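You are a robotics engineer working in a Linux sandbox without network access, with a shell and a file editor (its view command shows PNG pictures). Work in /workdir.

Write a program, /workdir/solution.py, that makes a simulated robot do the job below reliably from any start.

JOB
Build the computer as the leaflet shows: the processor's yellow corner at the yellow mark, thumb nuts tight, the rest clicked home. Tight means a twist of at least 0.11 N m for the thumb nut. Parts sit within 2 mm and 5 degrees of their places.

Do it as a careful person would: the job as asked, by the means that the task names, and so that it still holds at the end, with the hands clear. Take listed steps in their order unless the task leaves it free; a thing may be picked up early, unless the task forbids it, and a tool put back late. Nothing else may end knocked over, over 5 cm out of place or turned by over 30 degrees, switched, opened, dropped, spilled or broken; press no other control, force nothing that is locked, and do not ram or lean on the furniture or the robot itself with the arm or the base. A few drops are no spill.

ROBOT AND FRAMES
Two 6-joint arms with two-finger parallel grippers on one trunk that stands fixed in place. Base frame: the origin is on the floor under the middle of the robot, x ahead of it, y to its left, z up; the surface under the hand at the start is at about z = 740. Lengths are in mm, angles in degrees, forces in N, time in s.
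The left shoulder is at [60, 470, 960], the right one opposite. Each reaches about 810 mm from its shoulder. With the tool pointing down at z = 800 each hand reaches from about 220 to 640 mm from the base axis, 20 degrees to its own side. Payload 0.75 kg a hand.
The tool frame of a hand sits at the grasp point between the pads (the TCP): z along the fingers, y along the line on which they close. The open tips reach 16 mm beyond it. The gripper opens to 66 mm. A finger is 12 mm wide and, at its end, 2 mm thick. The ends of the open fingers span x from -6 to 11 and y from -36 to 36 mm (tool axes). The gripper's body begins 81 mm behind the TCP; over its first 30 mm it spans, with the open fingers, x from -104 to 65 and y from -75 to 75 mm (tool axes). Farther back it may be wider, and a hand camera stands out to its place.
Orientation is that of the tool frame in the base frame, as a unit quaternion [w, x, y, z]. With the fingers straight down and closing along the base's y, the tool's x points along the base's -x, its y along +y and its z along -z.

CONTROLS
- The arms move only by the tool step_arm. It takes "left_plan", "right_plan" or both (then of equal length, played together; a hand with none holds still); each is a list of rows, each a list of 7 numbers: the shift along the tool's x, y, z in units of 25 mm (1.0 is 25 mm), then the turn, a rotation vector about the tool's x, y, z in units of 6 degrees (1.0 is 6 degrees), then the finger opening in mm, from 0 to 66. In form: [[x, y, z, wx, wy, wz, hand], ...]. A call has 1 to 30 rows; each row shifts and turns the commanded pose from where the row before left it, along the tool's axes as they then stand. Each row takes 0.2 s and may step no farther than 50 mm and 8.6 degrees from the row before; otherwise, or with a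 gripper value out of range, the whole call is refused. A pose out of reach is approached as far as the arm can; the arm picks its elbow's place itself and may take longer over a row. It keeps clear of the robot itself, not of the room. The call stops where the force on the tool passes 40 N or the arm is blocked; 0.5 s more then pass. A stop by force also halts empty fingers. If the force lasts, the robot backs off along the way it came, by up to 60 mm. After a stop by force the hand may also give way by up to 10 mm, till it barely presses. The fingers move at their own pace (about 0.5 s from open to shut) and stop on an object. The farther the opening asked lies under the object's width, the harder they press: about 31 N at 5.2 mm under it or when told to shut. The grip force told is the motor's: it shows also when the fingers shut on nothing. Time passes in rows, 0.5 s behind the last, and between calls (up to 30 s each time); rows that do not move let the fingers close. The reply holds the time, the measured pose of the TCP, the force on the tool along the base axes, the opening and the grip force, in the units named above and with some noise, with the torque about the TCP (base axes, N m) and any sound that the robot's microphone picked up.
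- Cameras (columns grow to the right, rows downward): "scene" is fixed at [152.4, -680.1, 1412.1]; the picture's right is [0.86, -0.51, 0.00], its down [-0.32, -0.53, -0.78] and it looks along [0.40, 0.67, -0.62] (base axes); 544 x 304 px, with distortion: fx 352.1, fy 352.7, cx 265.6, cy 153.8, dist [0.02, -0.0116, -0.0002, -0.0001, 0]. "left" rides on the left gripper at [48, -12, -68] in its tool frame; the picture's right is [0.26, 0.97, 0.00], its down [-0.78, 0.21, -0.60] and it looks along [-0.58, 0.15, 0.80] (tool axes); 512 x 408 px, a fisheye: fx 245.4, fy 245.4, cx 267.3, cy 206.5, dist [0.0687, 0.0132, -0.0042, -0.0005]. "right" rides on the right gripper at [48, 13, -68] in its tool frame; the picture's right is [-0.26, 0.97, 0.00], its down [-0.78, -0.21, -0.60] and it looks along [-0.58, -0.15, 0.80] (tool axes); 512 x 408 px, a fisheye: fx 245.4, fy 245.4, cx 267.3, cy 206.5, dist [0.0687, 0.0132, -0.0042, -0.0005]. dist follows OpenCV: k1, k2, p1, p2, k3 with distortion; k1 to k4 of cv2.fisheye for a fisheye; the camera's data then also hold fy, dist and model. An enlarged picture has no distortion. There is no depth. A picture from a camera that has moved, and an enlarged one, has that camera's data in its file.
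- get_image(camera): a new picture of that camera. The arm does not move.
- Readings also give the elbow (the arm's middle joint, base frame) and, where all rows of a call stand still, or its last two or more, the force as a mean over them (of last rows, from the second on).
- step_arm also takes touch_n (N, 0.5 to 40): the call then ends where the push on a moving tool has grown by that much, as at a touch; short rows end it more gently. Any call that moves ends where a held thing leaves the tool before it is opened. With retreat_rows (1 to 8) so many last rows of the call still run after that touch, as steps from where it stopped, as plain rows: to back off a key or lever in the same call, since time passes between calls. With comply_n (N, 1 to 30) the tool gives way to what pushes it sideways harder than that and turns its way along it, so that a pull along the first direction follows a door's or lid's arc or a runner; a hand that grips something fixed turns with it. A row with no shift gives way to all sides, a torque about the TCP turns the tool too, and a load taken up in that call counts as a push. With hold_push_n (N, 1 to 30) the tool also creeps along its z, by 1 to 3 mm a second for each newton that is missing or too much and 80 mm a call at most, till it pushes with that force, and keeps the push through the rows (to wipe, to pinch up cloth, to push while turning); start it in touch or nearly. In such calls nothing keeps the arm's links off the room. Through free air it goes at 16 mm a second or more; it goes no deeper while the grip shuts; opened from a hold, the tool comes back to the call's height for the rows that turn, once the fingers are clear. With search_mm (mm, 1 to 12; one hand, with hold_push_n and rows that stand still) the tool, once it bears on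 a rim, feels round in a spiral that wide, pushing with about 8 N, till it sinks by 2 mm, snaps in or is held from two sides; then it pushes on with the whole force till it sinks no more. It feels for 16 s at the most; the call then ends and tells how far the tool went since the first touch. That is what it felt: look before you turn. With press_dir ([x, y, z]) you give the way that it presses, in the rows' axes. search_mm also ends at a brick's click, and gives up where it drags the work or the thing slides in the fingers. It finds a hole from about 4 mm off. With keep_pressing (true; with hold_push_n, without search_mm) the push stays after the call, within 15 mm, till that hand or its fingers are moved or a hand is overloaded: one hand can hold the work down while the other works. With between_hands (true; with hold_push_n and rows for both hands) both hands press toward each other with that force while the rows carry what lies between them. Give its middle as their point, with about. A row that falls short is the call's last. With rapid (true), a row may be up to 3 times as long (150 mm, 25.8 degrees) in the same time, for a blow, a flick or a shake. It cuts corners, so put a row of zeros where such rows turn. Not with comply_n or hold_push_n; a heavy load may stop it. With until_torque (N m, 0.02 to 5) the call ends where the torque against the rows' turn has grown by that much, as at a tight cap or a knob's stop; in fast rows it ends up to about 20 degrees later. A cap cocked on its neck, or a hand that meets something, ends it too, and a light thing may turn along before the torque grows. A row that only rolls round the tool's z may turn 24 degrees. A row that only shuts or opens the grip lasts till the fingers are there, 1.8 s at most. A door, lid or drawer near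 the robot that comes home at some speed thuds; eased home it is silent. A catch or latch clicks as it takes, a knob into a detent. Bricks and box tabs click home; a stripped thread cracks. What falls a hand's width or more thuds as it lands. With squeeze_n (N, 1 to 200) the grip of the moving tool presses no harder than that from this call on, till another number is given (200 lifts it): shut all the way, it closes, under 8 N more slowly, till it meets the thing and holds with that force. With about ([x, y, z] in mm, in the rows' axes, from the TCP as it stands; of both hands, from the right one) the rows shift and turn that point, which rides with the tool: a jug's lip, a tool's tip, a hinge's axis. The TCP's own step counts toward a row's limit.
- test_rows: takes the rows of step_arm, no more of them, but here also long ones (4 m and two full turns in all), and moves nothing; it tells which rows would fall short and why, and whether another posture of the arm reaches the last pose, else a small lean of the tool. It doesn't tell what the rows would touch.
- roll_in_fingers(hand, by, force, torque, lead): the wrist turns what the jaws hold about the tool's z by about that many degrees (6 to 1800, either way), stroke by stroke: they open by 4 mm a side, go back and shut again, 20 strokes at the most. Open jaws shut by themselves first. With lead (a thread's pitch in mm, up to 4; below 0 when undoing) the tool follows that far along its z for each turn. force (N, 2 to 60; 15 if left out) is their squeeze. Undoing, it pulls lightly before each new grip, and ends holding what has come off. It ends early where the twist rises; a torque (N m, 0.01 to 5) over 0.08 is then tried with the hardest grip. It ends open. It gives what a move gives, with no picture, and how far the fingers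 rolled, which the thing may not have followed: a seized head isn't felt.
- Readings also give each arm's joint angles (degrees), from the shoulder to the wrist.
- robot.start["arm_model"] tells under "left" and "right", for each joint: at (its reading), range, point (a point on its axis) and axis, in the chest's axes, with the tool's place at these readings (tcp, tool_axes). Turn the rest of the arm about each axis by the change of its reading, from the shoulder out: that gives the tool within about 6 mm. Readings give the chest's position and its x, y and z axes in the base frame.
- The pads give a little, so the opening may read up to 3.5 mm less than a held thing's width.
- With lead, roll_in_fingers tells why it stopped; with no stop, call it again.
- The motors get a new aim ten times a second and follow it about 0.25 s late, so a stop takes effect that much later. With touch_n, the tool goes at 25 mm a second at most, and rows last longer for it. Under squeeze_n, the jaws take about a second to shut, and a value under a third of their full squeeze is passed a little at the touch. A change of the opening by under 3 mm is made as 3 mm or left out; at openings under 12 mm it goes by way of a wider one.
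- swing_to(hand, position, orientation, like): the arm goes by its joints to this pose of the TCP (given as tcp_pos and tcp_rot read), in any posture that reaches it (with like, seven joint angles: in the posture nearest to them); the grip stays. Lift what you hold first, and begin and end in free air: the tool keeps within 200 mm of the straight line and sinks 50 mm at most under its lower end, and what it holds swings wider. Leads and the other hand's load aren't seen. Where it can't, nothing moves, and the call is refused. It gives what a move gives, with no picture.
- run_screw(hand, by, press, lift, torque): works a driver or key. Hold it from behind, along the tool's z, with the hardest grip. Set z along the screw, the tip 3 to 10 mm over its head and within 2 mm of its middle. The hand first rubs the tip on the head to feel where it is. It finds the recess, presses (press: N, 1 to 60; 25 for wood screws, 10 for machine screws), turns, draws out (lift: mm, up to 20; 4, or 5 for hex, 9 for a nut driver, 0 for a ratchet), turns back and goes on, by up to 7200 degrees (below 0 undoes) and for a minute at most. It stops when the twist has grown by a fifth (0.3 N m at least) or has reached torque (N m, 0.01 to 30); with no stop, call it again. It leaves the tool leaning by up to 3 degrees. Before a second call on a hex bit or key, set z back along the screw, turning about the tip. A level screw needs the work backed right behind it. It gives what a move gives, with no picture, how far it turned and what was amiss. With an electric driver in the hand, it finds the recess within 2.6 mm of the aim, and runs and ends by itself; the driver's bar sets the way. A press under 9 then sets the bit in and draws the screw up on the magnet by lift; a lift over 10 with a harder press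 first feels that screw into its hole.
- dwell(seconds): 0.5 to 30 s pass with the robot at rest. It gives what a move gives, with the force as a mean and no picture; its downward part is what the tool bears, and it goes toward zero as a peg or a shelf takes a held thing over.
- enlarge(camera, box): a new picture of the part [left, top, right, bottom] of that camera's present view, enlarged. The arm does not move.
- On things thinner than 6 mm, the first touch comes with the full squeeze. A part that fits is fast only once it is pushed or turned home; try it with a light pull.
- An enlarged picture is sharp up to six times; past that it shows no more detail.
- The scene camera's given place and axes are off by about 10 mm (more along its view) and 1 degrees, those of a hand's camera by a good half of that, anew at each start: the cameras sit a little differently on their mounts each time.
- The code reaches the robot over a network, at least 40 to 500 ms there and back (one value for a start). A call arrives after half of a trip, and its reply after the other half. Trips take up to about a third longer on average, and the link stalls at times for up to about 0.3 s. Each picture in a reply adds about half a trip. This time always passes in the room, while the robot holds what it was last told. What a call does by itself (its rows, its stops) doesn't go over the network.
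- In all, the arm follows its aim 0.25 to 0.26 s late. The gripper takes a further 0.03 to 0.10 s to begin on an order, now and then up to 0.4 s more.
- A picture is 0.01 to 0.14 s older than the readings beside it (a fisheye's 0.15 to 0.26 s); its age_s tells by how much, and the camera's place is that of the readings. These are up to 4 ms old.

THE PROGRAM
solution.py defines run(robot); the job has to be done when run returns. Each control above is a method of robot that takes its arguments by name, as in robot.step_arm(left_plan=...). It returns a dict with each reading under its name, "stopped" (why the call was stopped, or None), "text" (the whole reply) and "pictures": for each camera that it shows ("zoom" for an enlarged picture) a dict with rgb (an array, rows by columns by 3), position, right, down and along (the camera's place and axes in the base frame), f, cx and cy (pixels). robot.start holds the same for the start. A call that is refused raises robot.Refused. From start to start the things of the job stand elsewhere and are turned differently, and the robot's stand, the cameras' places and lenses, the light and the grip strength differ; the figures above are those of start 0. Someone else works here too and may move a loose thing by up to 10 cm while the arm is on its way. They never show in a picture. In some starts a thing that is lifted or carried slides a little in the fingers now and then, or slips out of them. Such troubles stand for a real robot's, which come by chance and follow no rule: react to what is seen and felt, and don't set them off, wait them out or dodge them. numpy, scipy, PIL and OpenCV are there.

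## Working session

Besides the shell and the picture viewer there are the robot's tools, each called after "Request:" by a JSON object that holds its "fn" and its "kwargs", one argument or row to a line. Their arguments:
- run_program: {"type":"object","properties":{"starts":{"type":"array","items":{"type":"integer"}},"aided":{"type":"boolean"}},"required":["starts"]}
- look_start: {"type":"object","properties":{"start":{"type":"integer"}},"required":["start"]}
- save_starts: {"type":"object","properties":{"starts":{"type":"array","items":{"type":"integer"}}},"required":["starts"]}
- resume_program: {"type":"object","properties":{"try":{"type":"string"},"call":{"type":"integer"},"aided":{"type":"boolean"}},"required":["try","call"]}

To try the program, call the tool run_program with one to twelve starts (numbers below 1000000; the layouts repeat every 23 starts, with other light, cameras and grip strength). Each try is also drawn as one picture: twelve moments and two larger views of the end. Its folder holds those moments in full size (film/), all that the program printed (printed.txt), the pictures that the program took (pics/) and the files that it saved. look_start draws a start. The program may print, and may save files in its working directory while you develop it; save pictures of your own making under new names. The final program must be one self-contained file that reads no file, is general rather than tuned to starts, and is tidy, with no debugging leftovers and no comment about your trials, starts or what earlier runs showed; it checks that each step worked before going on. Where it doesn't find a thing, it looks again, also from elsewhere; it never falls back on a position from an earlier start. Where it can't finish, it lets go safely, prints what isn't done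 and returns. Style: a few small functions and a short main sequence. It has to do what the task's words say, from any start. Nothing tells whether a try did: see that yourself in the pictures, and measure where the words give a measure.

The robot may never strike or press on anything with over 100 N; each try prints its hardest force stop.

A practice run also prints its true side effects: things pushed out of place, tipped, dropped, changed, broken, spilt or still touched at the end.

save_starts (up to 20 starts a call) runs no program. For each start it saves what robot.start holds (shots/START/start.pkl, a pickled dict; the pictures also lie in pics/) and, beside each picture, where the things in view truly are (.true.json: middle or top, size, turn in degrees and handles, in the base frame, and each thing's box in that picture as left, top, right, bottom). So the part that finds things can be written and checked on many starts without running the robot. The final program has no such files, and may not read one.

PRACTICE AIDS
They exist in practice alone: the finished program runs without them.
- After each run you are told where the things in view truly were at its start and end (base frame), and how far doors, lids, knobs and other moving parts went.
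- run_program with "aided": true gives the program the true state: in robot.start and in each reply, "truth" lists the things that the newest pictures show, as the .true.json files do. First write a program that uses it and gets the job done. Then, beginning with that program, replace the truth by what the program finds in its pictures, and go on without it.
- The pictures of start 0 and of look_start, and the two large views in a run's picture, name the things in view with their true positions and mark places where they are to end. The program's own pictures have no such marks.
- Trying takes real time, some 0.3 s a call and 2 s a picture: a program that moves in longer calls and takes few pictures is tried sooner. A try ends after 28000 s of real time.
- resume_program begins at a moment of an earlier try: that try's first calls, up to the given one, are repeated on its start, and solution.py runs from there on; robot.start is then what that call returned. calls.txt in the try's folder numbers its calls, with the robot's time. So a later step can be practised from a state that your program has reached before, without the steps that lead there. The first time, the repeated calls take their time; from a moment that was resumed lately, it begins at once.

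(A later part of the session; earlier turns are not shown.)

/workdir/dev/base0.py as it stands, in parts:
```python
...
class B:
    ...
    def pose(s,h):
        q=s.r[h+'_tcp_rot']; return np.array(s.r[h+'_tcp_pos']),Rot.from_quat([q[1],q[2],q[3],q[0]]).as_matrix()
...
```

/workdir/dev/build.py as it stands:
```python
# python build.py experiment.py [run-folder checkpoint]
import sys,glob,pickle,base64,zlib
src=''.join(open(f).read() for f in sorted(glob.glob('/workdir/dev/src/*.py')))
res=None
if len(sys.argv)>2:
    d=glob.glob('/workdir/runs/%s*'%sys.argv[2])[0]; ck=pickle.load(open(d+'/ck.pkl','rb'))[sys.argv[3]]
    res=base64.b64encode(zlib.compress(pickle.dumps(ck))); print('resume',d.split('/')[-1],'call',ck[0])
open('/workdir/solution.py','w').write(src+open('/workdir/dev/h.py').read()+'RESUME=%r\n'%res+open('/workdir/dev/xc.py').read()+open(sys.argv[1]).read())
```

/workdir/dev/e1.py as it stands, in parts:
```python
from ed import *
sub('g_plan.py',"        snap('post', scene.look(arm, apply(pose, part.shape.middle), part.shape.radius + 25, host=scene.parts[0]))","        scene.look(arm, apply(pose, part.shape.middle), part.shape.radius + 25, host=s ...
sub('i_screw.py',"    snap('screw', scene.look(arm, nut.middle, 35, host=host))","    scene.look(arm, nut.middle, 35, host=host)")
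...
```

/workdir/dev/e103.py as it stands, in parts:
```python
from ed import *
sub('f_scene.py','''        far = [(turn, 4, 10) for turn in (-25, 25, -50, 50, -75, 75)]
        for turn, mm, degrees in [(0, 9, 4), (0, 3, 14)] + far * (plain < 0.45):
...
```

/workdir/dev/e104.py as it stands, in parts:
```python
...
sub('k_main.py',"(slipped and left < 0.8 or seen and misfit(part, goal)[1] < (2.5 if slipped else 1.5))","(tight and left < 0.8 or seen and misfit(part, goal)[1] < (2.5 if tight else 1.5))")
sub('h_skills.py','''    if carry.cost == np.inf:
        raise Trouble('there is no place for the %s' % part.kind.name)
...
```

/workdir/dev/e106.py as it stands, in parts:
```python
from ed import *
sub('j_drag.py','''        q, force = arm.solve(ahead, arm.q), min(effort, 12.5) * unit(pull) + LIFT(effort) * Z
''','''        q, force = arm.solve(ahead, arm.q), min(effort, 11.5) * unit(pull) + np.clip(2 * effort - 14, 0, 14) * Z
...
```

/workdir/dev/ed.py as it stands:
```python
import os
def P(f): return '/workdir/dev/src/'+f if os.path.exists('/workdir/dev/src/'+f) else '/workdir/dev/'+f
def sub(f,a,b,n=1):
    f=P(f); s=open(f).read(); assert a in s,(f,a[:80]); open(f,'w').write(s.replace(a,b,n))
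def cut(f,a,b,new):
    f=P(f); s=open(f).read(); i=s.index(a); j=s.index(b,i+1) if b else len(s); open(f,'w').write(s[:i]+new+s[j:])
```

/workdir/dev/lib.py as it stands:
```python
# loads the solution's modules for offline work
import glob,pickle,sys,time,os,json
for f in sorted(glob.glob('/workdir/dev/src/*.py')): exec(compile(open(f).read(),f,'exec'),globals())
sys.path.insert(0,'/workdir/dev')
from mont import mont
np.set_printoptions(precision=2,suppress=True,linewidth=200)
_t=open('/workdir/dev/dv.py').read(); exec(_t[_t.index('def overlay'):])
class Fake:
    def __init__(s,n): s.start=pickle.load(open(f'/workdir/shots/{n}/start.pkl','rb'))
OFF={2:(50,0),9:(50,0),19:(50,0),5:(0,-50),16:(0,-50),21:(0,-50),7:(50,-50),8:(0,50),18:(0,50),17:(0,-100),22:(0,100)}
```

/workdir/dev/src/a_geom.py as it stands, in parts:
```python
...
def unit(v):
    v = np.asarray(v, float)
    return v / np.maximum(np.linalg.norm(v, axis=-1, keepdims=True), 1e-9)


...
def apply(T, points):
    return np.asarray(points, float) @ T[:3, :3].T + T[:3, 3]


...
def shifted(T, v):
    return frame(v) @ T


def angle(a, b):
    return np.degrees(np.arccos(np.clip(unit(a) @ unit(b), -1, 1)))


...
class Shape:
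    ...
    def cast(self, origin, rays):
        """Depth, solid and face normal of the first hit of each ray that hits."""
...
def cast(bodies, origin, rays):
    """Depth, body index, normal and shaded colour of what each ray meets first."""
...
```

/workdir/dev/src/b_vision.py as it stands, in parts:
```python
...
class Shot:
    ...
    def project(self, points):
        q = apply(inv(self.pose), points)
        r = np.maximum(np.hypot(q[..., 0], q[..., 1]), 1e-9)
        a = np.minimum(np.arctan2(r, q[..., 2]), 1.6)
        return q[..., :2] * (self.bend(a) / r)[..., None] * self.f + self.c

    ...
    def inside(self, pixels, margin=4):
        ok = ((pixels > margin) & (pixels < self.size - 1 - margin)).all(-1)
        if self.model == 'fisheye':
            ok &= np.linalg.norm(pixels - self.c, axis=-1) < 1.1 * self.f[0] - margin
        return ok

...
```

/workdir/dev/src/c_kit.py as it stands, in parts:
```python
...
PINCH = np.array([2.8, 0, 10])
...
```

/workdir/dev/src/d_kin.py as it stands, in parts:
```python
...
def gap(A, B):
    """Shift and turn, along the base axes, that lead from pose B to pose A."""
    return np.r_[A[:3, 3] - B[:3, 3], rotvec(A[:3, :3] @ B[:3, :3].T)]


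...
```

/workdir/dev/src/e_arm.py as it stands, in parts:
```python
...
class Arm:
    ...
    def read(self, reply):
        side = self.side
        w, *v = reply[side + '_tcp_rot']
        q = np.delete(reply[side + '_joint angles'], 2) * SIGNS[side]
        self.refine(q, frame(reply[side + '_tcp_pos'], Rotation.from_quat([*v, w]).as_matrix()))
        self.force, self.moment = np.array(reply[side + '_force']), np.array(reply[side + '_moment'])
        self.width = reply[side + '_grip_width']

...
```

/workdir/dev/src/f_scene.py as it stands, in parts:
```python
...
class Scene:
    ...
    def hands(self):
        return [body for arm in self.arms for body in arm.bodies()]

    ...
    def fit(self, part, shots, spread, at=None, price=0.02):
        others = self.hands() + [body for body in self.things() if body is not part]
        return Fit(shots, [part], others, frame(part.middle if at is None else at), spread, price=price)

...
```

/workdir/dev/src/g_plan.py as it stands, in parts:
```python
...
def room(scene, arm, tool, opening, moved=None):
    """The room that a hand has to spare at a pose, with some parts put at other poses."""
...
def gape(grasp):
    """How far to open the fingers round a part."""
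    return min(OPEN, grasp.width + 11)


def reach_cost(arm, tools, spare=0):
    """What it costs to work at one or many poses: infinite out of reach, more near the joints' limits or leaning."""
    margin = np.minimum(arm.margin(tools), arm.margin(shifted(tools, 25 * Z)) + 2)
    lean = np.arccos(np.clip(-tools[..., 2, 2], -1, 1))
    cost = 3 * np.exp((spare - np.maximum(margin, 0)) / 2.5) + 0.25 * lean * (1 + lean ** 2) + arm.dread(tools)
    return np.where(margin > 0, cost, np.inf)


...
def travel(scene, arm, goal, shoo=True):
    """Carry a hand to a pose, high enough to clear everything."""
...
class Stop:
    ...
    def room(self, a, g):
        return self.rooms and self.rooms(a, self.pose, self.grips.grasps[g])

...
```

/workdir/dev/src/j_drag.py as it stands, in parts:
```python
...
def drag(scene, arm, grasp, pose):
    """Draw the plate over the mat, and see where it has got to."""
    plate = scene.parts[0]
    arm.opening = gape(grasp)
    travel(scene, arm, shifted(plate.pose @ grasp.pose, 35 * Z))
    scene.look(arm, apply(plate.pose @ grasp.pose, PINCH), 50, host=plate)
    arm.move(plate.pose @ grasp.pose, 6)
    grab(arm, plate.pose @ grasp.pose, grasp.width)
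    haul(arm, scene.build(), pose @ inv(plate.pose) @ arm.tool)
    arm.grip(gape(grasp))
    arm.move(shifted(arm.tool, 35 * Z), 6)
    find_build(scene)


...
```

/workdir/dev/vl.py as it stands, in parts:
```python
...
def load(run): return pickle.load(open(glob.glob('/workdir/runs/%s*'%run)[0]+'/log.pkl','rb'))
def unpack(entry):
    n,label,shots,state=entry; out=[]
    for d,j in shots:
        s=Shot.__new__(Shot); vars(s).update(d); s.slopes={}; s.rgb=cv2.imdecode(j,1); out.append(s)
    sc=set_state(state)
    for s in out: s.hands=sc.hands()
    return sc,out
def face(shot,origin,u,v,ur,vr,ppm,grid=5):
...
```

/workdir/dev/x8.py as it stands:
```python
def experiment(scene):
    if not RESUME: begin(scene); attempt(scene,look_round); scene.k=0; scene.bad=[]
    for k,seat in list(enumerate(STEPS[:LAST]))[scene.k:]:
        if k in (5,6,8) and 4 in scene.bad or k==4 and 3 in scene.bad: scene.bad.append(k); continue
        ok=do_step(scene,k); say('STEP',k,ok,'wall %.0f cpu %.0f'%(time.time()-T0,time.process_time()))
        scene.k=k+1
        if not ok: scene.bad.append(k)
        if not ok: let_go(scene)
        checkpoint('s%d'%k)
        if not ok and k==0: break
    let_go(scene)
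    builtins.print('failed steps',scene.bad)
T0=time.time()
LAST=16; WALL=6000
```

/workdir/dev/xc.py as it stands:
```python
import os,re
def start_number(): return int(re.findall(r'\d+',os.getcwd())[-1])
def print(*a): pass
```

View /workdir/v/a.png

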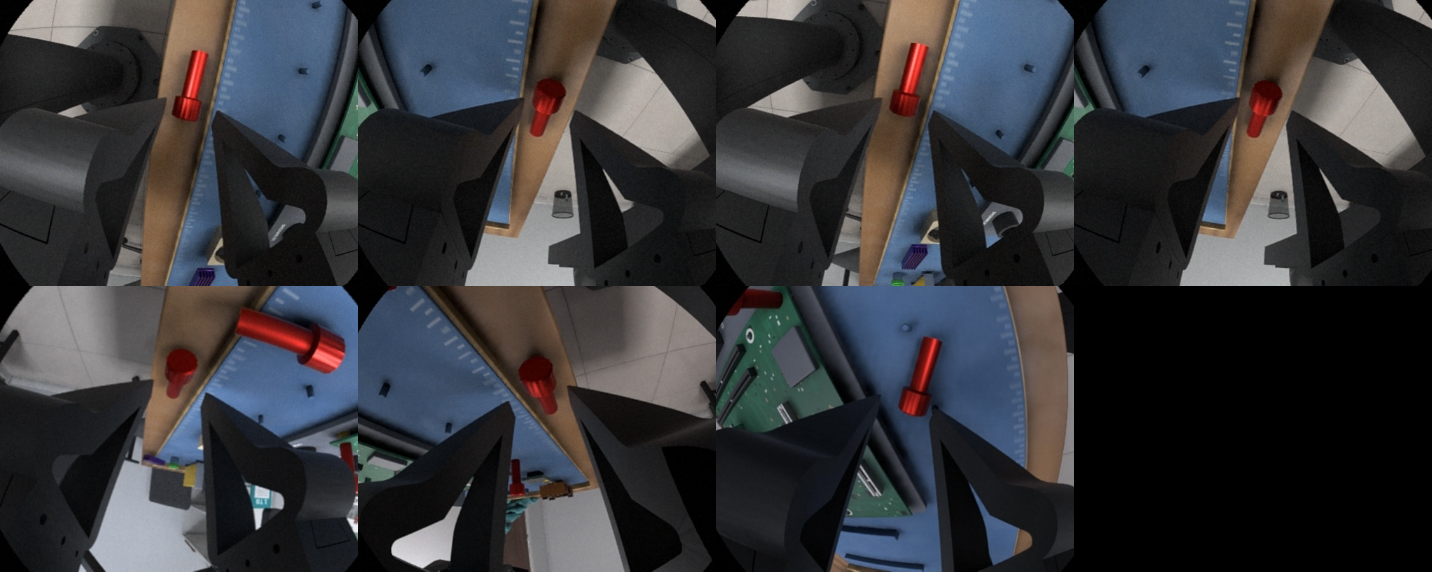

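```bash
cd /workdir/dev; cat > e108.py <<'EOF'
from ed import *
sub('g_plan.py','''def reach_cost(''','''def snug_gape(scene, arm, part, grasp):
    """The opening that leaves the fingers the most room between a part and what stands beside it."""
    tool = shifted(part.pose @ grasp.pose, 2 * Z)
    return max(gape(grasp) - np.arange(6), key=lambda opening: room(scene, arm, tool, opening, {part: part.pose}) + opening / 6)


def reach_cost(''')
sub('h_skills.py','''        arm.opening = gape(grasp)
        travel(scene, arm, shifted(part.pose @ grasp.pose, 45 * Z))''','''        arm.opening = snug_gape(scene, arm, part, grasp)
        say('gape', arm.opening - grasp.width)
        travel(scene, arm, shifted(part.pose @ grasp.pose, 45 * Z))''')
sub('j_drag.py','''    arm.opening = gape(grasp)
    travel''','''    arm.opening = snug_gape(scene, arm, plate, grasp)
    travel''')
EOF
python e108.py; cat > t84.py <<'EOF'
import sys,re
ARG=sys.argv[:]; __name__='x'
exec(open('/workdir/dev/vl.py').read())
def say(*a): pass
for run,calls in (('045_start218',(843,890,941,988)),('045_start220',(604,)),('045_start228',(264,983))):
    L=load(run)
    for c in calls:
        e=[e for e in L if e[1]=='trouble' and e[0]==c][0]; sc,_=unpack(e)
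        nuts=[p for p in sc.parts if p.kind.name=='thumb nut' and not p.fitted]
        arm,nut=min(product(sc.arms,nuts),key=lambda an:np.linalg.norm(apply(an[0].tool,PINCH)-an[1].middle))
        g=min(nut.kind.every.grasps,key=lambda g:np.linalg.norm(gap(nut.pose@g.pose,arm.tool)))
        tool=shifted(nut.pose@g.pose,2*Z)
        print(run,c,snug_gape(sc,arm,nut,g)-g.width,[round(room(sc,arm,tool,o,{nut:nut.pose}),1) for o in gape(g)-np.arange(6)])
sc,_=unpack(L[10])
for p in sc.parts:
    for arm in sc.arms[:1]:
        gs=[g for g in p.kind.usual.grasps if angle((p.pose@g.pose)[:3,2],-Z)<31][::7][:12]
        print(p.kind.name,[round(snug_gape(sc,arm,p,g)-g.width) for g in gs])
EOF
python t84.py
```

```text
045_start218 843 7.0 [np.float64(1.3), np.float64(1.8), np.float64(2.3), np.float64(2.8), np.float64(3.3), np.float64(3.0)]
045_start218 890 8.0 [np.float64(2.0), np.float64(2.5), np.float64(3.0), np.float64(3.3), np.float64(3.5), np.float64(3.0)]
045_start218 941 7.0 [np.float64(1.8), np.float64(2.3), np.float64(2.7), np.float64(3.2), np.float64(3.7), np.float64(3.2)]
045_start218 988 8.0 [np.float64(2.1), np.float64(2.5), np.float64(3.0), np.float64(3.4), np.float64(3.5), np.float64(3.0)]
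045_start220 604 10.0 [np.float64(4.0), np.float64(4.4), np.float64(4.5), np.float64(4.0), np.float64(3.5), np.float64(3.0)]
045_start228 264 8.0 [np.float64(2.0), np.float64(2.5), np.float64(3.0), np.float64(3.5), np.float64(3.3), np.float64(2.8)]
045_start228 983 10.0 [np.float64(-0.2), np.float64(0.0), np.float64(-0.2), np.float64(-0.3), np.float64(-0.2), np.float64(0.0)]
plate [11, 11, 11, 11, 11, 11, 11, 11, 11, 11, 11, 11]
motherboard [11, 11, 11, 11, 11, 11, 11, 11, 11, 11, 11, 11]
processor [11, 11, 11, 11, 11, 11, 11, 11, 11, 11, 11, 11]
cooler [11, 11, 11, 11, 11, 11, 11, 11, 11, 11, 11, 11]
thumb nut [11, 11, 11, 11, 11, 11, 11, 11, 11, 11, 11, 11]
thumb nut [6, 6, 11, 6, 6]
thumb nut [7, 10, 11, 6, 11]
thumb nut [11, 11]
fan [11, 11, 11, 11, 11, 11, 11, 11, 11, 11, 11, 11]
heat sink [11, 11, 11, 11, 11, 11, 11, 11, 11, 11, 11, 11]
memory stick [7, 11, 11, 11, 11, 11, 11, 11, 11, 11, 11, 11]
memory stick [11, 11, 11, 11, 11, 11, 11, 11, 11, 11, 11, 11]
sound card [11, 11, 11, 11, 11, 11, 11, 11, 11, 11, 11, 11]
graphics card [11, 11, 11, 11, 11, 11, 11, 11, 11, 11, 11, 11]
power button [11, 11, 11, 11, 11, 11, 11, 11, 11, 11, 11, 11]
drive [11, 11, 11, 11, 11, 11, 11, 11, 11, 11, 11, 11]
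drive [11, 11, 11, 11, 11, 11, 11, 11, 11, 11, 11, 11]
```

```bash
cd /workdir/dev; python final.py /workdir/dev/final_v2.py; python build.py x8.py
```

```text
Traceback (most recent call last):
  File "/workdir/dev/final.py", line 9, in <module>
    assert re.match(r'\s*(say|snap)\(',lines[n.lineno-1]),lines[n.lineno-1]
           ~~~~~~~~^^^^^^^^^^^^^^^^^^^^^^^^^^^^^^^^^^^^^^
AssertionError:             if not found or surprise > 10: say('locate', arm.side, len(marks), found, widen, fit.score, fit.count, surprise)
```

Request:
{"fn": "run_program", "kwargs": {
  "starts": [300,301,302,304,306,307,309,313,316,317,319,321]
}}

```text
start 300: the program ran to its end; ended at 3233 s after 1705 calls; force stops 0; side effects: none; picture: runs/049_start300/film.png
truly, at the start (base frame, mm): green motherboard middle [550.0, 270.0, 775.0], turned -90.0 degrees; processor middle [385.0, 190.0, 760.0], turned -90.0 degrees; copper cooler middle [385.0, 310.0, 766.0], turned -90.0 degrees; thumb nut middle [380.0, 115.0, 769.0], turned -90.0 degrees; thumb nut middle [407.0, 62.0, 756.0], turned -94.0 degrees; thumb nut middle [316.0, -3.0, 753.0], turned -134.0 degrees; thumb nut middle [380.0, -41.0, 769.0], turned -90.0 degrees; cooler fan middle [380.0, -110.0, 755.0], turned -90.0 degrees; purple heat sink middle [365.0, -205.0, 755.0], turned -90.0 degrees; memory stick middle [590.0, -215.0, 768.0], turned -90.0 degrees; memory stick middle [590.0, -260.0, 768.0], turned -90.0 degrees; graphics card middle [480.0, -337.0, 787.0], turned -90.0 degrees; sound card middle [415.0, -341.0, 780.0], turned -90.0 degrees; teal drive middle [610.0, -320.0, 798.0], turned -90.0 degrees; teal drive middle [610.0, -380.0, 798.0], turned -90.0 degrees; green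 power button middle [360.0, -310.0, 761.0], turned -90.0 degrees
truly, at the end (base frame, mm): green motherboard middle [535.0, -13.0, 781.0], turned -89.0 degrees; copper cooler middle [577.0, -1.0, 793.0], turned -89.0 degrees; thumb nut middle [406.0, 62.0, 756.0], turned -161.0 degrees; thumb nut middle [577.0, -53.0, 804.0], turned 157.0 degrees; thumb nut middle [446.0, -104.0, 789.0], turned -158.0 degrees; cooler fan middle [577.0, -1.0, 814.0], turned 1.0 degrees; purple heat sink middle [519.0, 12.0, 777.0], turned -90.0 degrees; memory stick middle [566.0, -79.0, 788.0], turned -90.0 degrees; memory stick middle [566.0, -101.0, 788.0], turned -90.0 degrees; graphics card middle [483.0, 0.0, 808.0], turned -90.0 degrees; sound card middle [447.0, 27.0, 801.0], turned -89.0 degrees; teal drive middle [587.0, -144.0, 808.0], turned -89.0 degrees; teal drive middle [587.0, -178.0, 808.0], turned -89.0 degrees; green power button middle [462.0, -164.0, 773.0], turned -90.0 degrees
failed steps [6]

start 301: the program ran to its end; ended at 3565 s after 1763 calls; force stops 0; side effects: none; picture: runs/049_start301/film.png
truly, at the start (base frame, mm): green motherboard middle [600.0, 270.0, 775.0], turned -90.0 degrees; processor middle [435.0, 190.0, 760.0], turned -90.0 degrees; copper cooler middle [435.0, 310.0, 766.0], turned -90.0 degrees; thumb nut middle [361.0, 141.0, 752.0], turned 160.0 degrees; thumb nut middle [383.0, 51.0, 756.0], turned 145.0 degrees; thumb nut middle [362.0, -21.0, 752.0], turned 158.0 degrees; thumb nut middle [385.0, -82.0, 756.0], turned 16.0 degrees; cooler fan middle [430.0, -110.0, 755.0], turned -90.0 degrees; purple heat sink middle [386.0, -399.0, 755.0], turned -117.0 degrees; memory stick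 middle [640.0, -215.0, 768.0], turned -90.0 degrees; memory stick middle [640.0, -260.0, 768.0], turned -90.0 degrees; graphics card middle [530.0, -337.0, 787.0], turned -90.0 degrees; sound card middle [465.0, -341.0, 780.0], turned -90.0 degrees; teal drive middle [660.0, -320.0, 798.0], turned -90.0 degrees; teal drive middle [660.0, -380.0, 798.0], turned -90.0 degrees; green power button middle [410.0, -310.0, 761.0], turned -90.0 degrees
truly, at the end (base frame, mm): green motherboard middle [565.0, -1.0, 781.0], turned -84.0 degrees; copper cooler middle [606.0, 16.0, 793.0], turned -83.0 degrees; thumb nut middle [600.0, 67.0, 804.0], turned 137.0 degrees; thumb nut middle [486.0, -101.0, 789.0], turned 150.0 degrees; thumb nut middle [645.0, 98.0, 789.0], turned 121.0 degrees; thumb nut middle [611.0, -36.0, 804.0], turned 94.0 degrees; cooler fan middle [606.0, 16.0, 814.0], turned -84.0 degrees; purple heat sink middle [546.0, 22.0, 777.0], turned 96.0 degrees; memory stick middle [602.0, -63.0, 788.0], turned -84.0 degrees; memory stick middle [605.0, -85.0, 788.0], turned -84.0 degrees; graphics card middle [512.0, 7.0, 808.0], turned -84.0 degrees; sound card middle [473.0, 30.0, 801.0], turned -84.0 degrees; teal drive middle [630.0, -127.0, 808.0], turned -84.0 degrees; teal drive middle [634.0, -160.0, 808.0], turned -84.0 degrees; green power button middle [508.0, -159.0, 773.0], turned -84.0 degrees
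failed steps []

start 302: the program ran to its end; ended at 3434 s after 1808 calls; force stops 0; side effects: none; picture: runs/049_start302/film.png
truly, at the start (base frame, mm): green motherboard middle [550.0, 270.0, 775.0], turned -90.0 degrees; processor middle [385.0, 190.0, 760.0], turned -90.0 degrees; copper cooler middle [385.0, 310.0, 766.0], turned -90.0 degrees; thumb nut middle [298.0, 126.0, 748.0], turned 175.0 degrees; thumb nut middle [326.0, 43.0, 756.0], turned -133.0 degrees; thumb nut middle [301.0, -6.0, 748.0], turned 174.0 degrees; thumb nut middle [317.0, -83.0, 753.0], turned -160.0 degrees; cooler fan middle [380.0, -110.0, 755.0], turned -90.0 degrees; purple heat sink middle [365.0, -205.0, 755.0], turned -90.0 degrees; memory stick middle [590.0, -215.0, 768.0], turned -90.0 degrees; memory stick middle [590.0, -260.0, 768.0], turned -90.0 degrees; graphics card middle [480.0, -338.0, 787.0], turned -90.0 degrees; sound card middle [415.0, -341.0, 780.0], turned -90.0 degrees; teal drive middle [610.0, -320.0, 798.0], turned -90.0 degrees; teal drive middle [610.0, -380.0, 798.0], turned -90.0 degrees; green power button middle [360.0, -310.0, 761.0], turned -90.0 degrees
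truly, at the end (base frame, mm): green motherboard middle [534.0, -14.0, 781.0], turned -89.0 degrees; copper cooler middle [575.0, -2.0, 793.0], turned -89.0 degrees; thumb nut middle [577.0, -53.0, 804.0], turned 180.0 degrees; thumb nut middle [622.0, 77.0, 789.0], turned 78.0 degrees; thumb nut middle [574.0, 51.0, 804.0], turned 107.0 degrees; thumb nut middle [446.0, -106.0, 789.0], turned 151.0 degrees; cooler fan middle [575.0, -2.0, 814.0], turned -89.0 degrees; purple heat sink middle [517.0, 10.0, 777.0], turned 91.0 degrees; memory stick middle [566.0, -80.0, 788.0], turned -89.0 degrees; memory stick middle [566.0, -102.0, 788.0], turned -89.0 degrees; graphics card middle [482.0, -2.0, 808.0], turned -89.0 degrees; sound card middle [445.0, 24.0, 801.0], turned -89.0 degrees; teal drive middle [586.0, -145.0, 808.0], turned -89.0 degrees; teal drive middle [587.0, -179.0, 808.0], turned -88.0 degrees; green power button middle [462.0, -166.0, 773.0], turned -88.0 degrees
failed steps []

start 304: the program ran to its end; ended at 3379 s after 1789 calls; force stops 0; side effects: none; picture: runs/049_start304/film.png
truly, at the start (base frame, mm): green motherboard middle [550.0, 220.0, 775.0], turned -90.0 degrees; processor middle [385.0, 140.0, 760.0], turned -90.0 degrees; copper cooler middle [385.0, 260.0, 766.0], turned -90.0 degrees; thumb nut middle [316.0, 96.0, 753.0], turned 177.0 degrees; thumb nut middle [380.0, 13.0, 769.0], turned -90.0 degrees; thumb nut middle [380.0, -39.0, 769.0], turned -90.0 degrees; thumb nut middle [380.0, -91.0, 769.0], turned -90.0 degrees; cooler fan middle [380.0, -160.0, 755.0], turned -90.0 degrees; purple heat sink middle [335.0, -440.0, 755.0], turned -43.0 degrees; memory stick middle [590.0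, -265.0, 768.0], turned -90.0 degrees; memory stick middle [590.0, -310.0, 768.0], turned -90.0 degrees; graphics card middle [480.0, -388.0, 787.0], turned -90.0 degrees; sound card middle [415.0, -391.0, 780.0], turned -90.0 degrees; teal drive middle [610.0, -370.0, 798.0], turned -90.0 degrees; teal drive middle [610.0, -430.0, 798.0], turned -90.0 degrees; green power button middle [444.0, -287.0, 761.0], turned -3.0 degrees
truly, at the end (base frame, mm): green motherboard middle [523.0, -11.0, 781.0], turned -77.0 degrees; copper cooler middle [562.0, 10.0, 793.0], turned -77.0 degrees; thumb nut middle [550.0, 60.0, 804.0], turned 7.0 degrees; thumb nut middle [573.0, -41.0, 804.0], turned -157.0 degrees; thumb nut middle [591.0, 96.0, 789.0], turned -136.0 degrees; thumb nut middle [454.0, -119.0, 789.0], turned -128.0 degrees; cooler fan middle [562.0, 10.0, 814.0], turned -78.0 degrees; purple heat sink middle [502.0, 10.0, 777.0], turned -77.0 degrees; memory stick middle [567.0, -69.0, 788.0], turned -77.0 degrees; memory stick middle [572.0, -91.0, 788.0], turned -77.0 degrees; graphics card middle [470.0, -10.0, 808.0], turned -78.0 degrees; sound card middle [429.0, 9.0, 801.0], turned -78.0 degrees; teal drive middle [608.0, -162.0, 808.0], turned -77.0 degrees; teal drive middle [600.0, -129.0, 808.0], turned -77.0 degrees; green power button middle [482.0, -174.0, 773.0], turned -55.0 degrees
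failed steps []

start 306: the program ran to its end; ended at 3955 s after 1890 calls; force stops 0; side effects: none; picture: runs/049_start306/film.png
truly, at the start (base frame, mm): green motherboard middle [600.0, 220.0, 775.0], turned -90.0 degrees; processor middle [435.0, 140.0, 760.0], turned -90.0 degrees; copper cooler middle [435.0, 260.0, 766.0], turned -90.0 degrees; thumb nut middle [340.0, 75.0, 748.0], turned -114.0 degrees; thumb nut middle [399.0, 12.0, 756.0], turned 172.0 degrees; thumb nut middle [347.0, -19.0, 748.0], turned -172.0 degrees; thumb nut middle [354.0, -112.0, 748.0], turned 145.0 degrees; cooler fan middle [430.0, -160.0, 755.0], turned -90.0 degrees; purple heat sink middle [415.0, -255.0, 755.0], turned -90.0 degrees; memory stick middle [640.0, -265.0, 768.0], turned -90.0 degrees; memory stick middle [640.0, -310.0, 768.0], turned -90.0 degrees; graphics card middle [530.0, -388.0, 787.0], turned -90.0 degrees; sound card middle [465.0, -391.0, 780.0], turned -90.0 degrees; teal drive middle [660.0, -370.0, 798.0], turned -90.0 degrees; teal drive middle [660.0, -430.0, 798.0], turned -90.0 degrees; green power button middle [410.0, -360.0, 761.0], turned -90.0 degrees
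truly, at the end (base frame, mm): green motherboard middle [561.0, -54.0, 781.0], turned -82.0 degrees; copper cooler middle [601.0, -35.0, 793.0], turned -82.0 degrees; thumb nut middle [594.0, 15.0, 804.0], turned -82.0 degrees; thumb nut middle [638.0, 47.0, 789.0], turned 112.0 degrees; thumb nut middle [484.0, -155.0, 789.0], turned 126.0 degrees; thumb nut middle [608.0, -88.0, 804.0], turned 144.0 degrees; cooler fan middle [601.0, -35.0, 814.0], turned -82.0 degrees; purple heat sink middle [542.0, -31.0, 777.0], turned -82.0 degrees; memory stick middle [600.0, -115.0, 788.0], turned -82.0 degrees; memory stick middle [603.0, -137.0, 788.0], turned -82.0 degrees; graphics card middle [508.0, -48.0, 808.0], turned -82.0 degrees; sound card middle [468.0, -26.0, 801.0], turned -83.0 degrees; teal drive middle [633.0, -212.0, 808.0], turned -83.0 degrees; teal drive middle [628.0, -178.0, 808.0], turned -82.0 degrees; green power button middle [507.0, -213.0, 773.0], turned -82.0 degrees
failed steps []

start 307: the program ran to its end; ended at 3323 s after 1694 calls; force stops 0; side effects: none; picture: runs/049_start307/film.png
truly, at the start (base frame, mm): green motherboard middle [550.0, 320.0, 775.0], turned -90.0 degrees; processor middle [385.0, 240.0, 760.0], turned -90.0 degrees; copper cooler middle [385.0, 360.0, 766.0], turned -90.0 degrees; thumb nut middle [315.0, 224.0, 753.0], turned -169.0 degrees; thumb nut middle [356.0, 88.0, 756.0], turned -92.0 degrees; thumb nut middle [302.0, 49.0, 748.0], turned 172.0 degrees; thumb nut middle [318.0, -31.0, 753.0], turned -174.0 degrees; cooler fan middle [380.0, -60.0, 755.0], turned -90.0 degrees; purple heat sink middle [313.0, -120.0, 752.0], turned -90.0 degrees; memory stick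 middle [590.0, -165.0, 768.0], turned -90.0 degrees; memory stick middle [590.0, -210.0, 768.0], turned -90.0 degrees; graphics card middle [480.0, -288.0, 787.0], turned -90.0 degrees; sound card middle [415.0, -291.0, 780.0], turned -90.0 degrees; teal drive middle [610.0, -270.0, 798.0], turned -90.0 degrees; teal drive middle [610.0, -330.0, 798.0], turned -90.0 degrees; green power button middle [360.0, -260.0, 761.0], turned -90.0 degrees
truly, at the end (base frame, mm): green motherboard middle [521.0, 47.0, 781.0], turned -91.0 degrees; copper cooler middle [564.0, 59.0, 793.0], turned -91.0 degrees; thumb nut middle [564.0, 110.0, 804.0], turned 21.0 degrees; thumb nut middle [430.0, -42.0, 789.0], turned 91.0 degrees; thumb nut middle [563.0, 6.0, 804.0], turned 76.0 degrees; thumb nut middle [613.0, 135.0, 789.0], turned 78.0 degrees; cooler fan middle [564.0, 59.0, 814.0], turned -1.0 degrees; purple heat sink middle [506.0, 72.0, 777.0], turned -91.0 degrees; memory stick middle [550.0, -20.0, 788.0], turned -91.0 degrees; memory stick middle [550.0, -42.0, 788.0], turned -91.0 degrees; graphics card middle [469.0, 61.0, 808.0], turned -91.0 degrees; sound card middle [434.0, 89.0, 801.0], turned -91.0 degrees; teal drive middle [570.0, -86.0, 808.0], turned -91.0 degrees; teal drive middle [569.0, -120.0, 808.0], turned -91.0 degrees; green power button middle [444.0, -102.0, 773.0], turned -92.0 degrees
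failed steps []

start 309: the program ran to its end; ended at 3276 s after 1989 calls; force stops 0; side effects: none; picture: runs/049_start309/film.png
truly, at the start (base frame, mm): green motherboard middle [550.0, 270.0, 775.0], turned -90.0 degrees; processor middle [385.0, 190.0, 760.0], turned -90.0 degrees; copper cooler middle [385.0, 310.0, 766.0], turned -90.0 degrees; thumb nut middle [380.0, 115.0, 769.0], turned -90.0 degrees; thumb nut middle [380.0, 63.0, 769.0], turned -90.0 degrees; thumb nut middle [380.0, 11.0, 769.0], turned -90.0 degrees; thumb nut middle [317.0, -58.0, 753.0], turned -153.0 degrees; cooler fan middle [380.0, -110.0, 755.0], turned -90.0 degrees; purple heat sink middle [349.0, -421.0, 755.0], turned 174.0 degrees; memory stick middle [590.0, -215.0, 768.0], turned -90.0 degrees; memory stick middle [590.0, -260.0, 768.0], turned -90.0 degrees; graphics card middle [480.0, -338.0, 787.0], turned -90.0 degrees; sound card middle [415.0, -341.0, 780.0], turned -90.0 degrees; teal drive middle [610.0, -320.0, 798.0], turned -90.0 degrees; teal drive middle [610.0, -380.0, 798.0], turned -90.0 degrees; green power button middle [428.0, -241.0, 761.0], turned -86.0 degrees
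truly, at the end (base frame, mm): green motherboard middle [528.0, -11.0, 781.0], turned -89.0 degrees; copper cooler middle [571.0, 2.0, 793.0], turned -89.0 degrees; thumb nut middle [617.0, 80.0, 789.0], turned -155.0 degrees; thumb nut middle [571.0, -51.0, 804.0], turned -159.0 degrees; thumb nut middle [440.0, -103.0, 789.0], turned -156.0 degrees; thumb nut middle [570.0, 53.0, 804.0], turned 9.0 degrees; cooler fan middle [571.0, 2.0, 814.0], turned -89.0 degrees; purple heat sink middle [512.0, 14.0, 777.0], turned -89.0 degrees; memory stick middle [559.0, -77.0, 788.0], turned -89.0 degrees; memory stick middle [560.0, -99.0, 788.0], turned -89.0 degrees; graphics card middle [476.0, 2.0, 808.0], turned -89.0 degrees; sound card middle [440.0, 28.0, 801.0], turned -90.0 degrees; teal drive middle [581.0, -142.0, 808.0], turned -89.0 degrees; teal drive middle [581.0, -176.0, 808.0], turned -90.0 degrees; green power button middle [456.0, -162.0, 773.0], turned -148.0 degrees
failed steps []

start 313: the program ran to its end; ended at 3433 s after 1728 calls; force stops 0; side effects: none; picture: runs/049_start313/film.png
truly, at the start (base frame, mm): green motherboard middle [550.0, 270.0, 775.0], turned -90.0 degrees; processor middle [385.0, 190.0, 760.0], turned -90.0 degrees; copper cooler middle [360.0, 367.0, 766.0], turned 175.0 degrees; thumb nut middle [309.0, 158.0, 752.0], turned 179.0 degrees; thumb nut middle [380.0, 63.0, 769.0], turned -90.0 degrees; thumb nut middle [306.0, 43.0, 748.0], turned -176.0 degrees; thumb nut middle [380.0, -41.0, 769.0], turned -90.0 degrees; cooler fan middle [380.0, -110.0, 755.0], turned -90.0 degrees; purple heat sink middle [311.0, -243.0, 751.0], turned 89.0 degrees; memory stick middle [590.0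, -215.0, 768.0], turned -90.0 degrees; memory stick middle [590.0, -260.0, 768.0], turned -90.0 degrees; graphics card middle [480.0, -337.0, 787.0], turned -90.0 degrees; sound card middle [415.0, -341.0, 780.0], turned -90.0 degrees; teal drive middle [610.0, -320.0, 798.0], turned -90.0 degrees; teal drive middle [610.0, -380.0, 798.0], turned -90.0 degrees; green power button middle [360.0, -310.0, 761.0], turned -90.0 degrees
truly, at the end (base frame, mm): green motherboard middle [516.0, -4.0, 781.0], turned -89.0 degrees; copper cooler middle [558.0, 9.0, 793.0], turned -89.0 degrees; thumb nut middle [557.0, 61.0, 804.0], turned 58.0 degrees; thumb nut middle [604.0, 88.0, 789.0], turned -149.0 degrees; thumb nut middle [558.0, -43.0, 804.0], turned 128.0 degrees; thumb nut middle [427.0, -95.0, 789.0], turned -177.0 degrees; cooler fan middle [558.0, 9.0, 814.0], turned -89.0 degrees; purple heat sink middle [499.0, 21.0, 777.0], turned -89.0 degrees; memory stick middle [547.0, -69.0, 788.0], turned -89.0 degrees; memory stick middle [547.0, -91.0, 788.0], turned -89.0 degrees; graphics card middle [463.0, 9.0, 808.0], turned -89.0 degrees; sound card middle [427.0, 36.0, 801.0], turned -89.0 degrees; teal drive middle [568.0, -134.0, 808.0], turned -89.0 degrees; teal drive middle [569.0, -168.0, 808.0], turned -89.0 degrees; green power button middle [443.0, -155.0, 773.0], turned -90.0 degrees
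failed steps []

start 316: the program ran to its end; ended at 3966 s after 2209 calls; force stops 0; side effects: none; picture: runs/049_start316/film.png
truly, at the start (base frame, mm): green motherboard middle [550.0, 170.0, 775.0], turned -90.0 degrees; processor middle [385.0, 90.0, 760.0], turned -90.0 degrees; copper cooler middle [385.0, 210.0, 766.0], turned -90.0 degrees; thumb nut middle [308.0, 24.0, 748.0], turned -145.0 degrees; thumb nut middle [293.0, -19.0, 747.0], turned 93.0 degrees; thumb nut middle [380.0, -89.0, 769.0], turned -90.0 degrees; thumb nut middle [302.0, -119.0, 751.0], turned 156.0 degrees; cooler fan middle [357.0, -498.0, 755.0], turned 98.0 degrees; purple heat sink middle [365.0, -305.0, 755.0], turned -90.0 degrees; memory stick middle [590.0, -315.0, 768.0], turned -90.0 degrees; memory stick middle [590.0, -360.0, 768.0], turned -90.0 degrees; graphics card middle [480.0, -437.0, 787.0], turned -90.0 degrees; sound card middle [415.0, -441.0, 780.0], turned -90.0 degrees; teal drive middle [610.0, -420.0, 798.0], turned -90.0 degrees; teal drive middle [610.0, -480.0, 798.0], turned -90.0 degrees; green power button middle [360.0, -410.0, 761.0], turned -90.0 degrees
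truly, at the end (base frame, mm): green motherboard middle [523.0, -99.0, 781.0], turned -90.0 degrees; copper cooler middle [565.0, -88.0, 793.0], turned -90.0 degrees; thumb nut middle [612.0, -9.0, 789.0], turned 76.0 degrees; thumb nut middle [565.0, -35.0, 804.0], turned -71.0 degrees; thumb nut middle [565.0, -139.0, 804.0], turned -170.0 degrees; thumb nut middle [432.0, -190.0, 789.0], turned 138.0 degrees; cooler fan middle [565.0, -88.0, 814.0], turned 90.0 degrees; purple heat sink middle [507.0, -74.0, 777.0], turned -90.0 degrees; memory stick middle [553.0, -165.0, 788.0], turned -90.0 degrees; memory stick middle [553.0, -187.0, 788.0], turned -90.0 degrees; graphics card middle [471.0, -86.0, 808.0], turned -90.0 degrees; sound card middle [435.0, -58.0, 801.0], turned -90.0 degrees; teal drive middle [572.0, -266.0, 808.0], turned -90.0 degrees; teal drive middle [572.0, -232.0, 808.0], turned -90.0 degrees; green power button middle [447.0, -250.0, 773.0], turned -89.0 degrees; computer frame middle [522.0, -140.0, 764.0], turned -90.0 degrees
failed steps []

start 317: the program ran to its end; ended at 3203 s after 1857 calls; force stops 1, the hardest at 40 N; side effects: pc nut2 on the floor; picture: runs/049_start317/film.png
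truly, at the start (base frame, mm): green motherboard middle [550.0, 320.0, 775.0], turned -90.0 degrees; processor middle [385.0, 240.0, 760.0], turned -90.0 degrees; copper cooler middle [385.0, 360.0, 766.0], turned -90.0 degrees; thumb nut middle [316.0, 205.0, 752.0], turned 123.0 degrees; thumb nut middle [350.0, 115.0, 756.0], turned 109.0 degrees; thumb nut middle [309.0, 64.0, 751.0], turned -127.0 degrees; thumb nut middle [310.0, 5.0, 752.0], turned 152.0 degrees; cooler fan middle [380.0, -60.0, 755.0], turned -90.0 degrees; purple heat sink middle [365.0, -155.0, 755.0], turned -90.0 degrees; memory stick middle [590.0, -165.0, 768.0], turned -90.0 degrees; memory stick middle [590.0, -210.0, 768.0], turned -90.0 degrees; graphics card middle [480.0, -287.0, 787.0], turned -90.0 degrees; sound card middle [415.0, -291.0, 780.0], turned -90.0 degrees; teal drive middle [610.0, -270.0, 798.0], turned -90.0 degrees; teal drive middle [610.0, -330.0, 798.0], turned -90.0 degrees; green power button middle [360.0, -260.0, 761.0], turned -90.0 degrees
truly, at the end (base frame, mm): green motherboard middle [527.0, 36.0, 781.0], turned -83.0 degrees; copper cooler middle [567.0, 53.0, 793.0], turned -83.0 degrees; thumb nut middle [561.0, 105.0, 804.0], turned 114.0 degrees; thumb nut middle [606.0, 136.0, 789.0], turned 145.0 degrees; thumb nut middle [352.0, 68.0, 8.0], turned -117.0 degrees; cooler fan middle [567.0, 53.0, 814.0], turned -83.0 degrees; purple heat sink middle [508.0, 59.0, 777.0], turned -83.0 degrees; memory stick middle [565.0, -26.0, 788.0], turned -83.0 degrees; memory stick middle [568.0, -48.0, 788.0], turned -83.0 degrees; graphics card middle [474.0, 43.0, 808.0], turned -83.0 degrees; sound card middle [435.0, 66.0, 801.0], turned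 -83.0 degrees; teal drive middle [598.0, -123.0, 808.0], turned -83.0 degrees; teal drive middle [593.0, -89.0, 808.0], turned -83.0 degrees; green power button middle [472.0, -122.0, 773.0], turned -84.0 degrees
failed steps [5]

start 319: the program ran to its end; ended at 3420 s after 1919 calls; force stops 0; side effects: none; picture: runs/049_start319/film.png
truly, at the start (base frame, mm): green motherboard middle [550.0, 270.0, 775.0], turned -90.0 degrees; processor middle [385.0, 190.0, 760.0], turned -90.0 degrees; copper cooler middle [365.0, 362.0, 766.0], turned 12.0 degrees; thumb nut middle [380.0, 115.0, 769.0], turned -90.0 degrees; thumb nut middle [403.0, 77.0, 756.0], turned 59.0 degrees; thumb nut middle [311.0, -18.0, 752.0], turned -146.0 degrees; thumb nut middle [297.0, -120.0, 748.0], turned 151.0 degrees; cooler fan middle [380.0, -110.0, 755.0], turned -90.0 degrees; purple heat sink middle [365.0, -205.0, 755.0], turned -90.0 degrees; memory stick middle [590.0, -215.0, 768.0], turned -90.0 degrees; memory stick middle [590.0, -260.0, 768.0], turned -90.0 degrees; graphics card middle [480.0, -337.0, 787.0], turned -90.0 degrees; sound card middle [415.0, -341.0, 780.0], turned -90.0 degrees; teal drive middle [610.0, -320.0, 798.0], turned -90.0 degrees; teal drive middle [610.0, -380.0, 798.0], turned -90.0 degrees; green power button middle [360.0, -310.0, 761.0], turned -90.0 degrees
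truly, at the end (base frame, mm): green motherboard middle [512.0, 18.0, 781.0], turned -90.0 degrees; processor middle [555.0, 30.0, 772.0], turned -90.0 degrees; copper cooler middle [555.0, 31.0, 793.0], turned 90.0 degrees; thumb nut middle [423.0, -72.0, 789.0], turned -153.0 degrees; thumb nut middle [603.0, 108.0, 789.0], turned -46.0 degrees; thumb nut middle [554.0, 82.0, 804.0], turned 66.0 degrees; thumb nut middle [554.0, -22.0, 804.0], turned -107.0 degrees; cooler fan middle [555.0, 31.0, 814.0], turned 0.0 degrees; purple heat sink middle [496.0, 43.0, 777.0], turned -90.0 degrees; memory stick middle [542.0, -48.0, 788.0], turned -90.0 degrees; memory stick middle [542.0, -70.0, 788.0], turned -90.0 degrees; graphics card middle [460.0, 32.0, 808.0], turned -90.0 degrees; sound card middle [424.0, 59.0, 801.0], turned -90.0 degrees; teal drive middle [563.0, -114.0, 808.0], turned -90.0 degrees; teal drive middle [563.0, -148.0, 808.0], turned -90.0 degrees; green power button middle [438.0, -132.0, 773.0], turned -90.0 degrees
failed steps []

start 321: the program ran to its end; ended at 3845 s after 2104 calls; force stops 0; side effects: none; picture: runs/049_start321/film.png
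truly, at the start (base frame, mm): green motherboard middle [550.0, 370.0, 775.0], turned -90.0 degrees; processor middle [385.0, 290.0, 760.0], turned -90.0 degrees; copper cooler middle [385.0, 410.0, 766.0], turned -90.0 degrees; thumb nut middle [380.0, 215.0, 769.0], turned -90.0 degrees; thumb nut middle [354.0, 157.0, 756.0], turned 167.0 degrees; thumb nut middle [301.0, 36.0, 751.0], turned -179.0 degrees; thumb nut middle [309.0, -38.0, 752.0], turned -124.0 degrees; cooler fan middle [380.0, -10.0, 755.0], turned -90.0 degrees; purple heat sink middle [300.0, -119.0, 747.0], turned -93.0 degrees; memory stick middle [590.0, -115.0, 768.0], turned -90.0 degrees; memory stick middle [590.0, -160.0, 768.0], turned -90.0 degrees; graphics card middle [480.0, -238.0, 787.0], turned -90.0 degrees; sound card middle [415.0, -241.0, 780.0], turned -90.0 degrees; teal drive middle [610.0, -220.0, 798.0], turned -90.0 degrees; teal drive middle [610.0, -280.0, 798.0], turned -90.0 degrees; green power button middle [388.0, -134.0, 761.0], turned -154.0 degrees
truly, at the end (base frame, mm): green motherboard middle [533.0, 84.0, 781.0], turned -85.0 degrees; copper cooler middle [574.0, 100.0, 793.0], turned -85.0 degrees; thumb nut middle [614.0, 182.0, 789.0], turned -140.0 degrees; thumb nut middle [578.0, 48.0, 804.0], turned 122.0 degrees; thumb nut middle [569.0, 152.0, 804.0], turned 11.0 degrees; thumb nut middle [452.0, -14.0, 789.0], turned 130.0 degrees; cooler fan middle [574.0, 100.0, 814.0], turned -85.0 degrees; purple heat sink middle [515.0, 108.0, 777.0], turned -85.0 degrees; memory stick middle [571.0, -1.0, 788.0], turned -85.0 degrees; memory stick middle [591.0, -161.0, 768.0], turned -90.0 degrees; graphics card middle [480.0, 93.0, 808.0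], turned -85.0 degrees; sound card middle [442.0, 117.0, 801.0], turned -85.0 degrees; teal drive middle [595.0, -42.0, 808.0], turned -85.0 degrees; teal drive middle [598.0, -76.0, 808.0], turned -85.0 degrees; green power button middle [473.0, -72.0, 773.0], turned 135.0 degrees
failed steps [9]
```

```bash
cd /workdir/dev; python - <<'EOF'
from ed import *
sub('f_scene.py',"            if not found or surprise > 10: say('locate', arm.side, len(marks), found, widen, fit.score, fit.count, surprise)\n","            say('locate', arm.side, len(marks), found, widen, fit.score, fit.count, surprise)\n")
EOF
python final.py /workdir/dev/final_v2.py; cat sm.py; python sm.py 049 | cut -c1-900
```

```text
unused globals set()
unused methods []
unused attrs set()
unused in find_build {'azimuth'}
2341 lines; longest 137
import sys,glob,re
for d in sorted(glob.glob('/workdir/runs/%s*'%sys.argv[1])):
    out=[];tr=[];t0=0
    for l in open(d+'/say.txt'):
        m=re.match(r'\[(\d+) (\d+)s\] (\w+) ?(.*)',l)
        if l.startswith(('Traceback','RuntimeError')): out.append(l.strip())
        if not m: continue
        if m[3].startswith('TROUBLE'):
            t=re.sub(r'the |; the commanded.*|thumb |power |heat | stick| card| hand','',m[4])[:60]
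            if tr and tr[-1][0]==t: tr[-1][1]+=1
            else: tr.append([t,1,m[1]])
        if m[3]=='STEP':
            k,ok=m[4].split()[:2]
            if tr or ok!='True': out.append('  %s%s (%ds): '%(k,'' if ok=='True' else ' FAIL',int(m[2])-t0)+'; '.join('@%s %s%s'%(n,t,' x%d'%c if c>1 else '') for t,c,n in tr))
            tr=[];t0=int(m[2]); wall=m[4]
    n=int(d.split('start')[1]); print(n,'L%d'%(n%23),wall); print('\n'.join(out))
300 L1 15 True wall 2981 cpu 583
  6 FAIL (451s): @772 no can take nut to its place x8
  7 (306s): @950 sink slipped out of fingers
301 L2 15 True wall 3258 cpu 481
  5 (638s): @762 nut is not on its stud
302 L3 15 True wall 3189 cpu 468
  7 (279s): @1043 sink slipped out of fingers
  12 (147s): @1506 graphics is not where it was
304 L5 15 True wall 3129 cpu 432
  5 (719s): @654 nut is not on its stud x2
306 L7 15 True wall 3390 cpu 497

307 L8 15 True wall 3011 cpu 395

309 L10 15 True wall 3073 cpu 475
  0 (322s): @84 motherboard slipped out of fingers
  2 (543s): @583 nut is not down
313 L14 15 True wall 3036 cpu 460
  0 (314s): @97 left arm stopped in row 15 (left): arm was blocked
316 L17 15 True wall 3371 cpu 528
  0 (828s): @90 motherboard slipped out of fingers; @187 motherboard has slid too far in fingers; @327 no can take motherboard to its place
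317 L18 15 True wall 2946 cpu 467
  5 FAIL (602s): @601 nut is not to be seen x8
  6 (495s): @938 left arm stopped in row 1 (left): force on tool passed its l
319 L20 15 True wall 3208 cpu 471
  11 (223s): @1525 sound slipped out of fingers
321 L22 15 True wall 3448 cpu 595
  0 (537s): @333 motherboard does not go into its place
  3 (296s): @735 processor slipped out of fingers
  6 (534s): @1176 nut slipped out of fingers
  9 FAIL (360s): @1515 no can take memory to its place x8
```

```bash
cd /workdir/dev; grep "heard\|INSTALL\|DRAG\|STEP\|TROUBLE\|gripped\|RELAY\|HAND" /workdir/runs/049_start317/say.txt | cut -c1-150 | head -30; cat > t82.py <<'EOF'
import sys,re
ARG=sys.argv[:]; __name__='x'
exec(open('/workdir/dev/vl.py').read())
L=load(ARG[1]); ims=[]
p=np.array([-190.67,34.45,2.73]); last=-99
for e in L:
    if e[0]>int(ARG[2]): break
    if not e[2] or e[0]<last+8: continue
    sc,shots=unpack(e); s=shots[0]; px=s.project(p)
    eye=s.pose[:3,3]; d=cast(sc.hands(),eye,unit(p-eye)[None])[0][0]
    if s.inside(px,15) and d>np.linalg.norm(p-eye)-5:
        last=e[0]
        im=face(s,p,-Y,X,(-70,70),(-50,50),1.4,grid=50); cv2.putText(im,'%d %s'%(e[0],e[1][:6]),(3,130),0,.5,(255,255,0),1); ims.append(im)
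print(len(ims)); ims=ims[:28]
while len(ims)%7: ims.append(ims[0]*0)
cv2.imwrite('/workdir/v/a.png',np.vstack([np.hstack(ims[i:i+7]) for i in range(0,len(ims),7)]))
EOF
python t82.py 049_start317 620
```

```text
[66 119s] INSTALL motherboard left 0.12 [ 21.02  88.1   24.13   0.   170.     0.  ] 10.0 13.730263863358147
[85 173s] gripped 23.6 [-0.58  0.2  -0.17  0.02  0.12 -0.03] [0.  0.4 7.2]
   #86 step_arm: heard: thud
   #87 step_arm: heard: thud
[136 256s] STEP 0 True wall 505 cpu 95
[150 291s] INSTALL thumb nut right 1.32 [ -9.36   0.    40.79   0.   100.     0.  ] 80.0 10.697440538121867
[170 332s] gripped 16.5 [ 0.04  0.67 -0.25 -0.    0.09  0.14] [ 0.9  2.3 -0.1]
[269 603s] STEP 1 True wall 850 cpu 138
[283 624s] INSTALL thumb nut left 0.68 [ -8.57   0.    43.4  169.14  -0.    61.56] 40.0 19.23259353988132
[301 656s] gripped 16.2 [ 1.3  -0.36 -0.   -0.16 -0.27 -0.02] [-0.4 -0.3  1.5]
[423 994s] STEP 2 True wall 1122 cpu 170
[424 996s] INSTALL processor left 1.27 [ -7.42   0.    14.59 173.87  -0.    46.59] 30.0 10.216083489597537
[444 1025s] gripped 36.3 [-0.2  -0.38 -0.35 -0.03 -0.11 -0.07] [0.3 0.9 0.4]
[485 1067s] STEP 3 True wall 1183 cpu 184
[486 1069s] INSTALL cooler left 0.73 [   0.      8.57   30.9   104.09 -104.09   37.89] 40.0 6.84569992627015
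[508 1105s] gripped 51.6 [-0.12  0.15  0.21 -0.18  0.08 -0.43] [-2.5  0.4  0.6]
[559 1163s] STEP 4 True wall 1265 cpu 199
[601 1235s] TROUBLE the thumb nut is not to be seen
[642 1308s] TROUBLE the thumb nut is not to be seen
[683 1384s] TROUBLE the thumb nut is not to be seen
[724 1460s] TROUBLE the thumb nut is not to be seen
[765 1534s] TROUBLE the thumb nut is not to be seen
[806 1608s] TROUBLE the thumb nut is not to be seen
[847 1680s] TROUBLE the thumb nut is not to be seen
[888 1752s] TROUBLE the thumb nut is not to be seen
[896 1765s] STEP 5 False wall 1652 cpu 268
[916 1804s] INSTALL thumb nut left 3.55 [ -9.66  -2.59  38.3  -11.77  89.44  11.77] 90.0 8.21244562900847
[938 1839s] TROUBLE the left arm stopped in row 1 (left hand): the force on the tool passed its limit at 40 N (the readings are from after the stop); 
[960 1872s] INSTALL thumb nut left 2.05 [  -9.72   -2.6    39.91 -148.44  -19.54  -85.7 ] 60.0 17.96166137218904
[982 1915s] gripped 16.3 [ 0.99  0.54  0.88 -0.38 -0.3  -0.24] [-0.3 -0.1  0.5]
17
```

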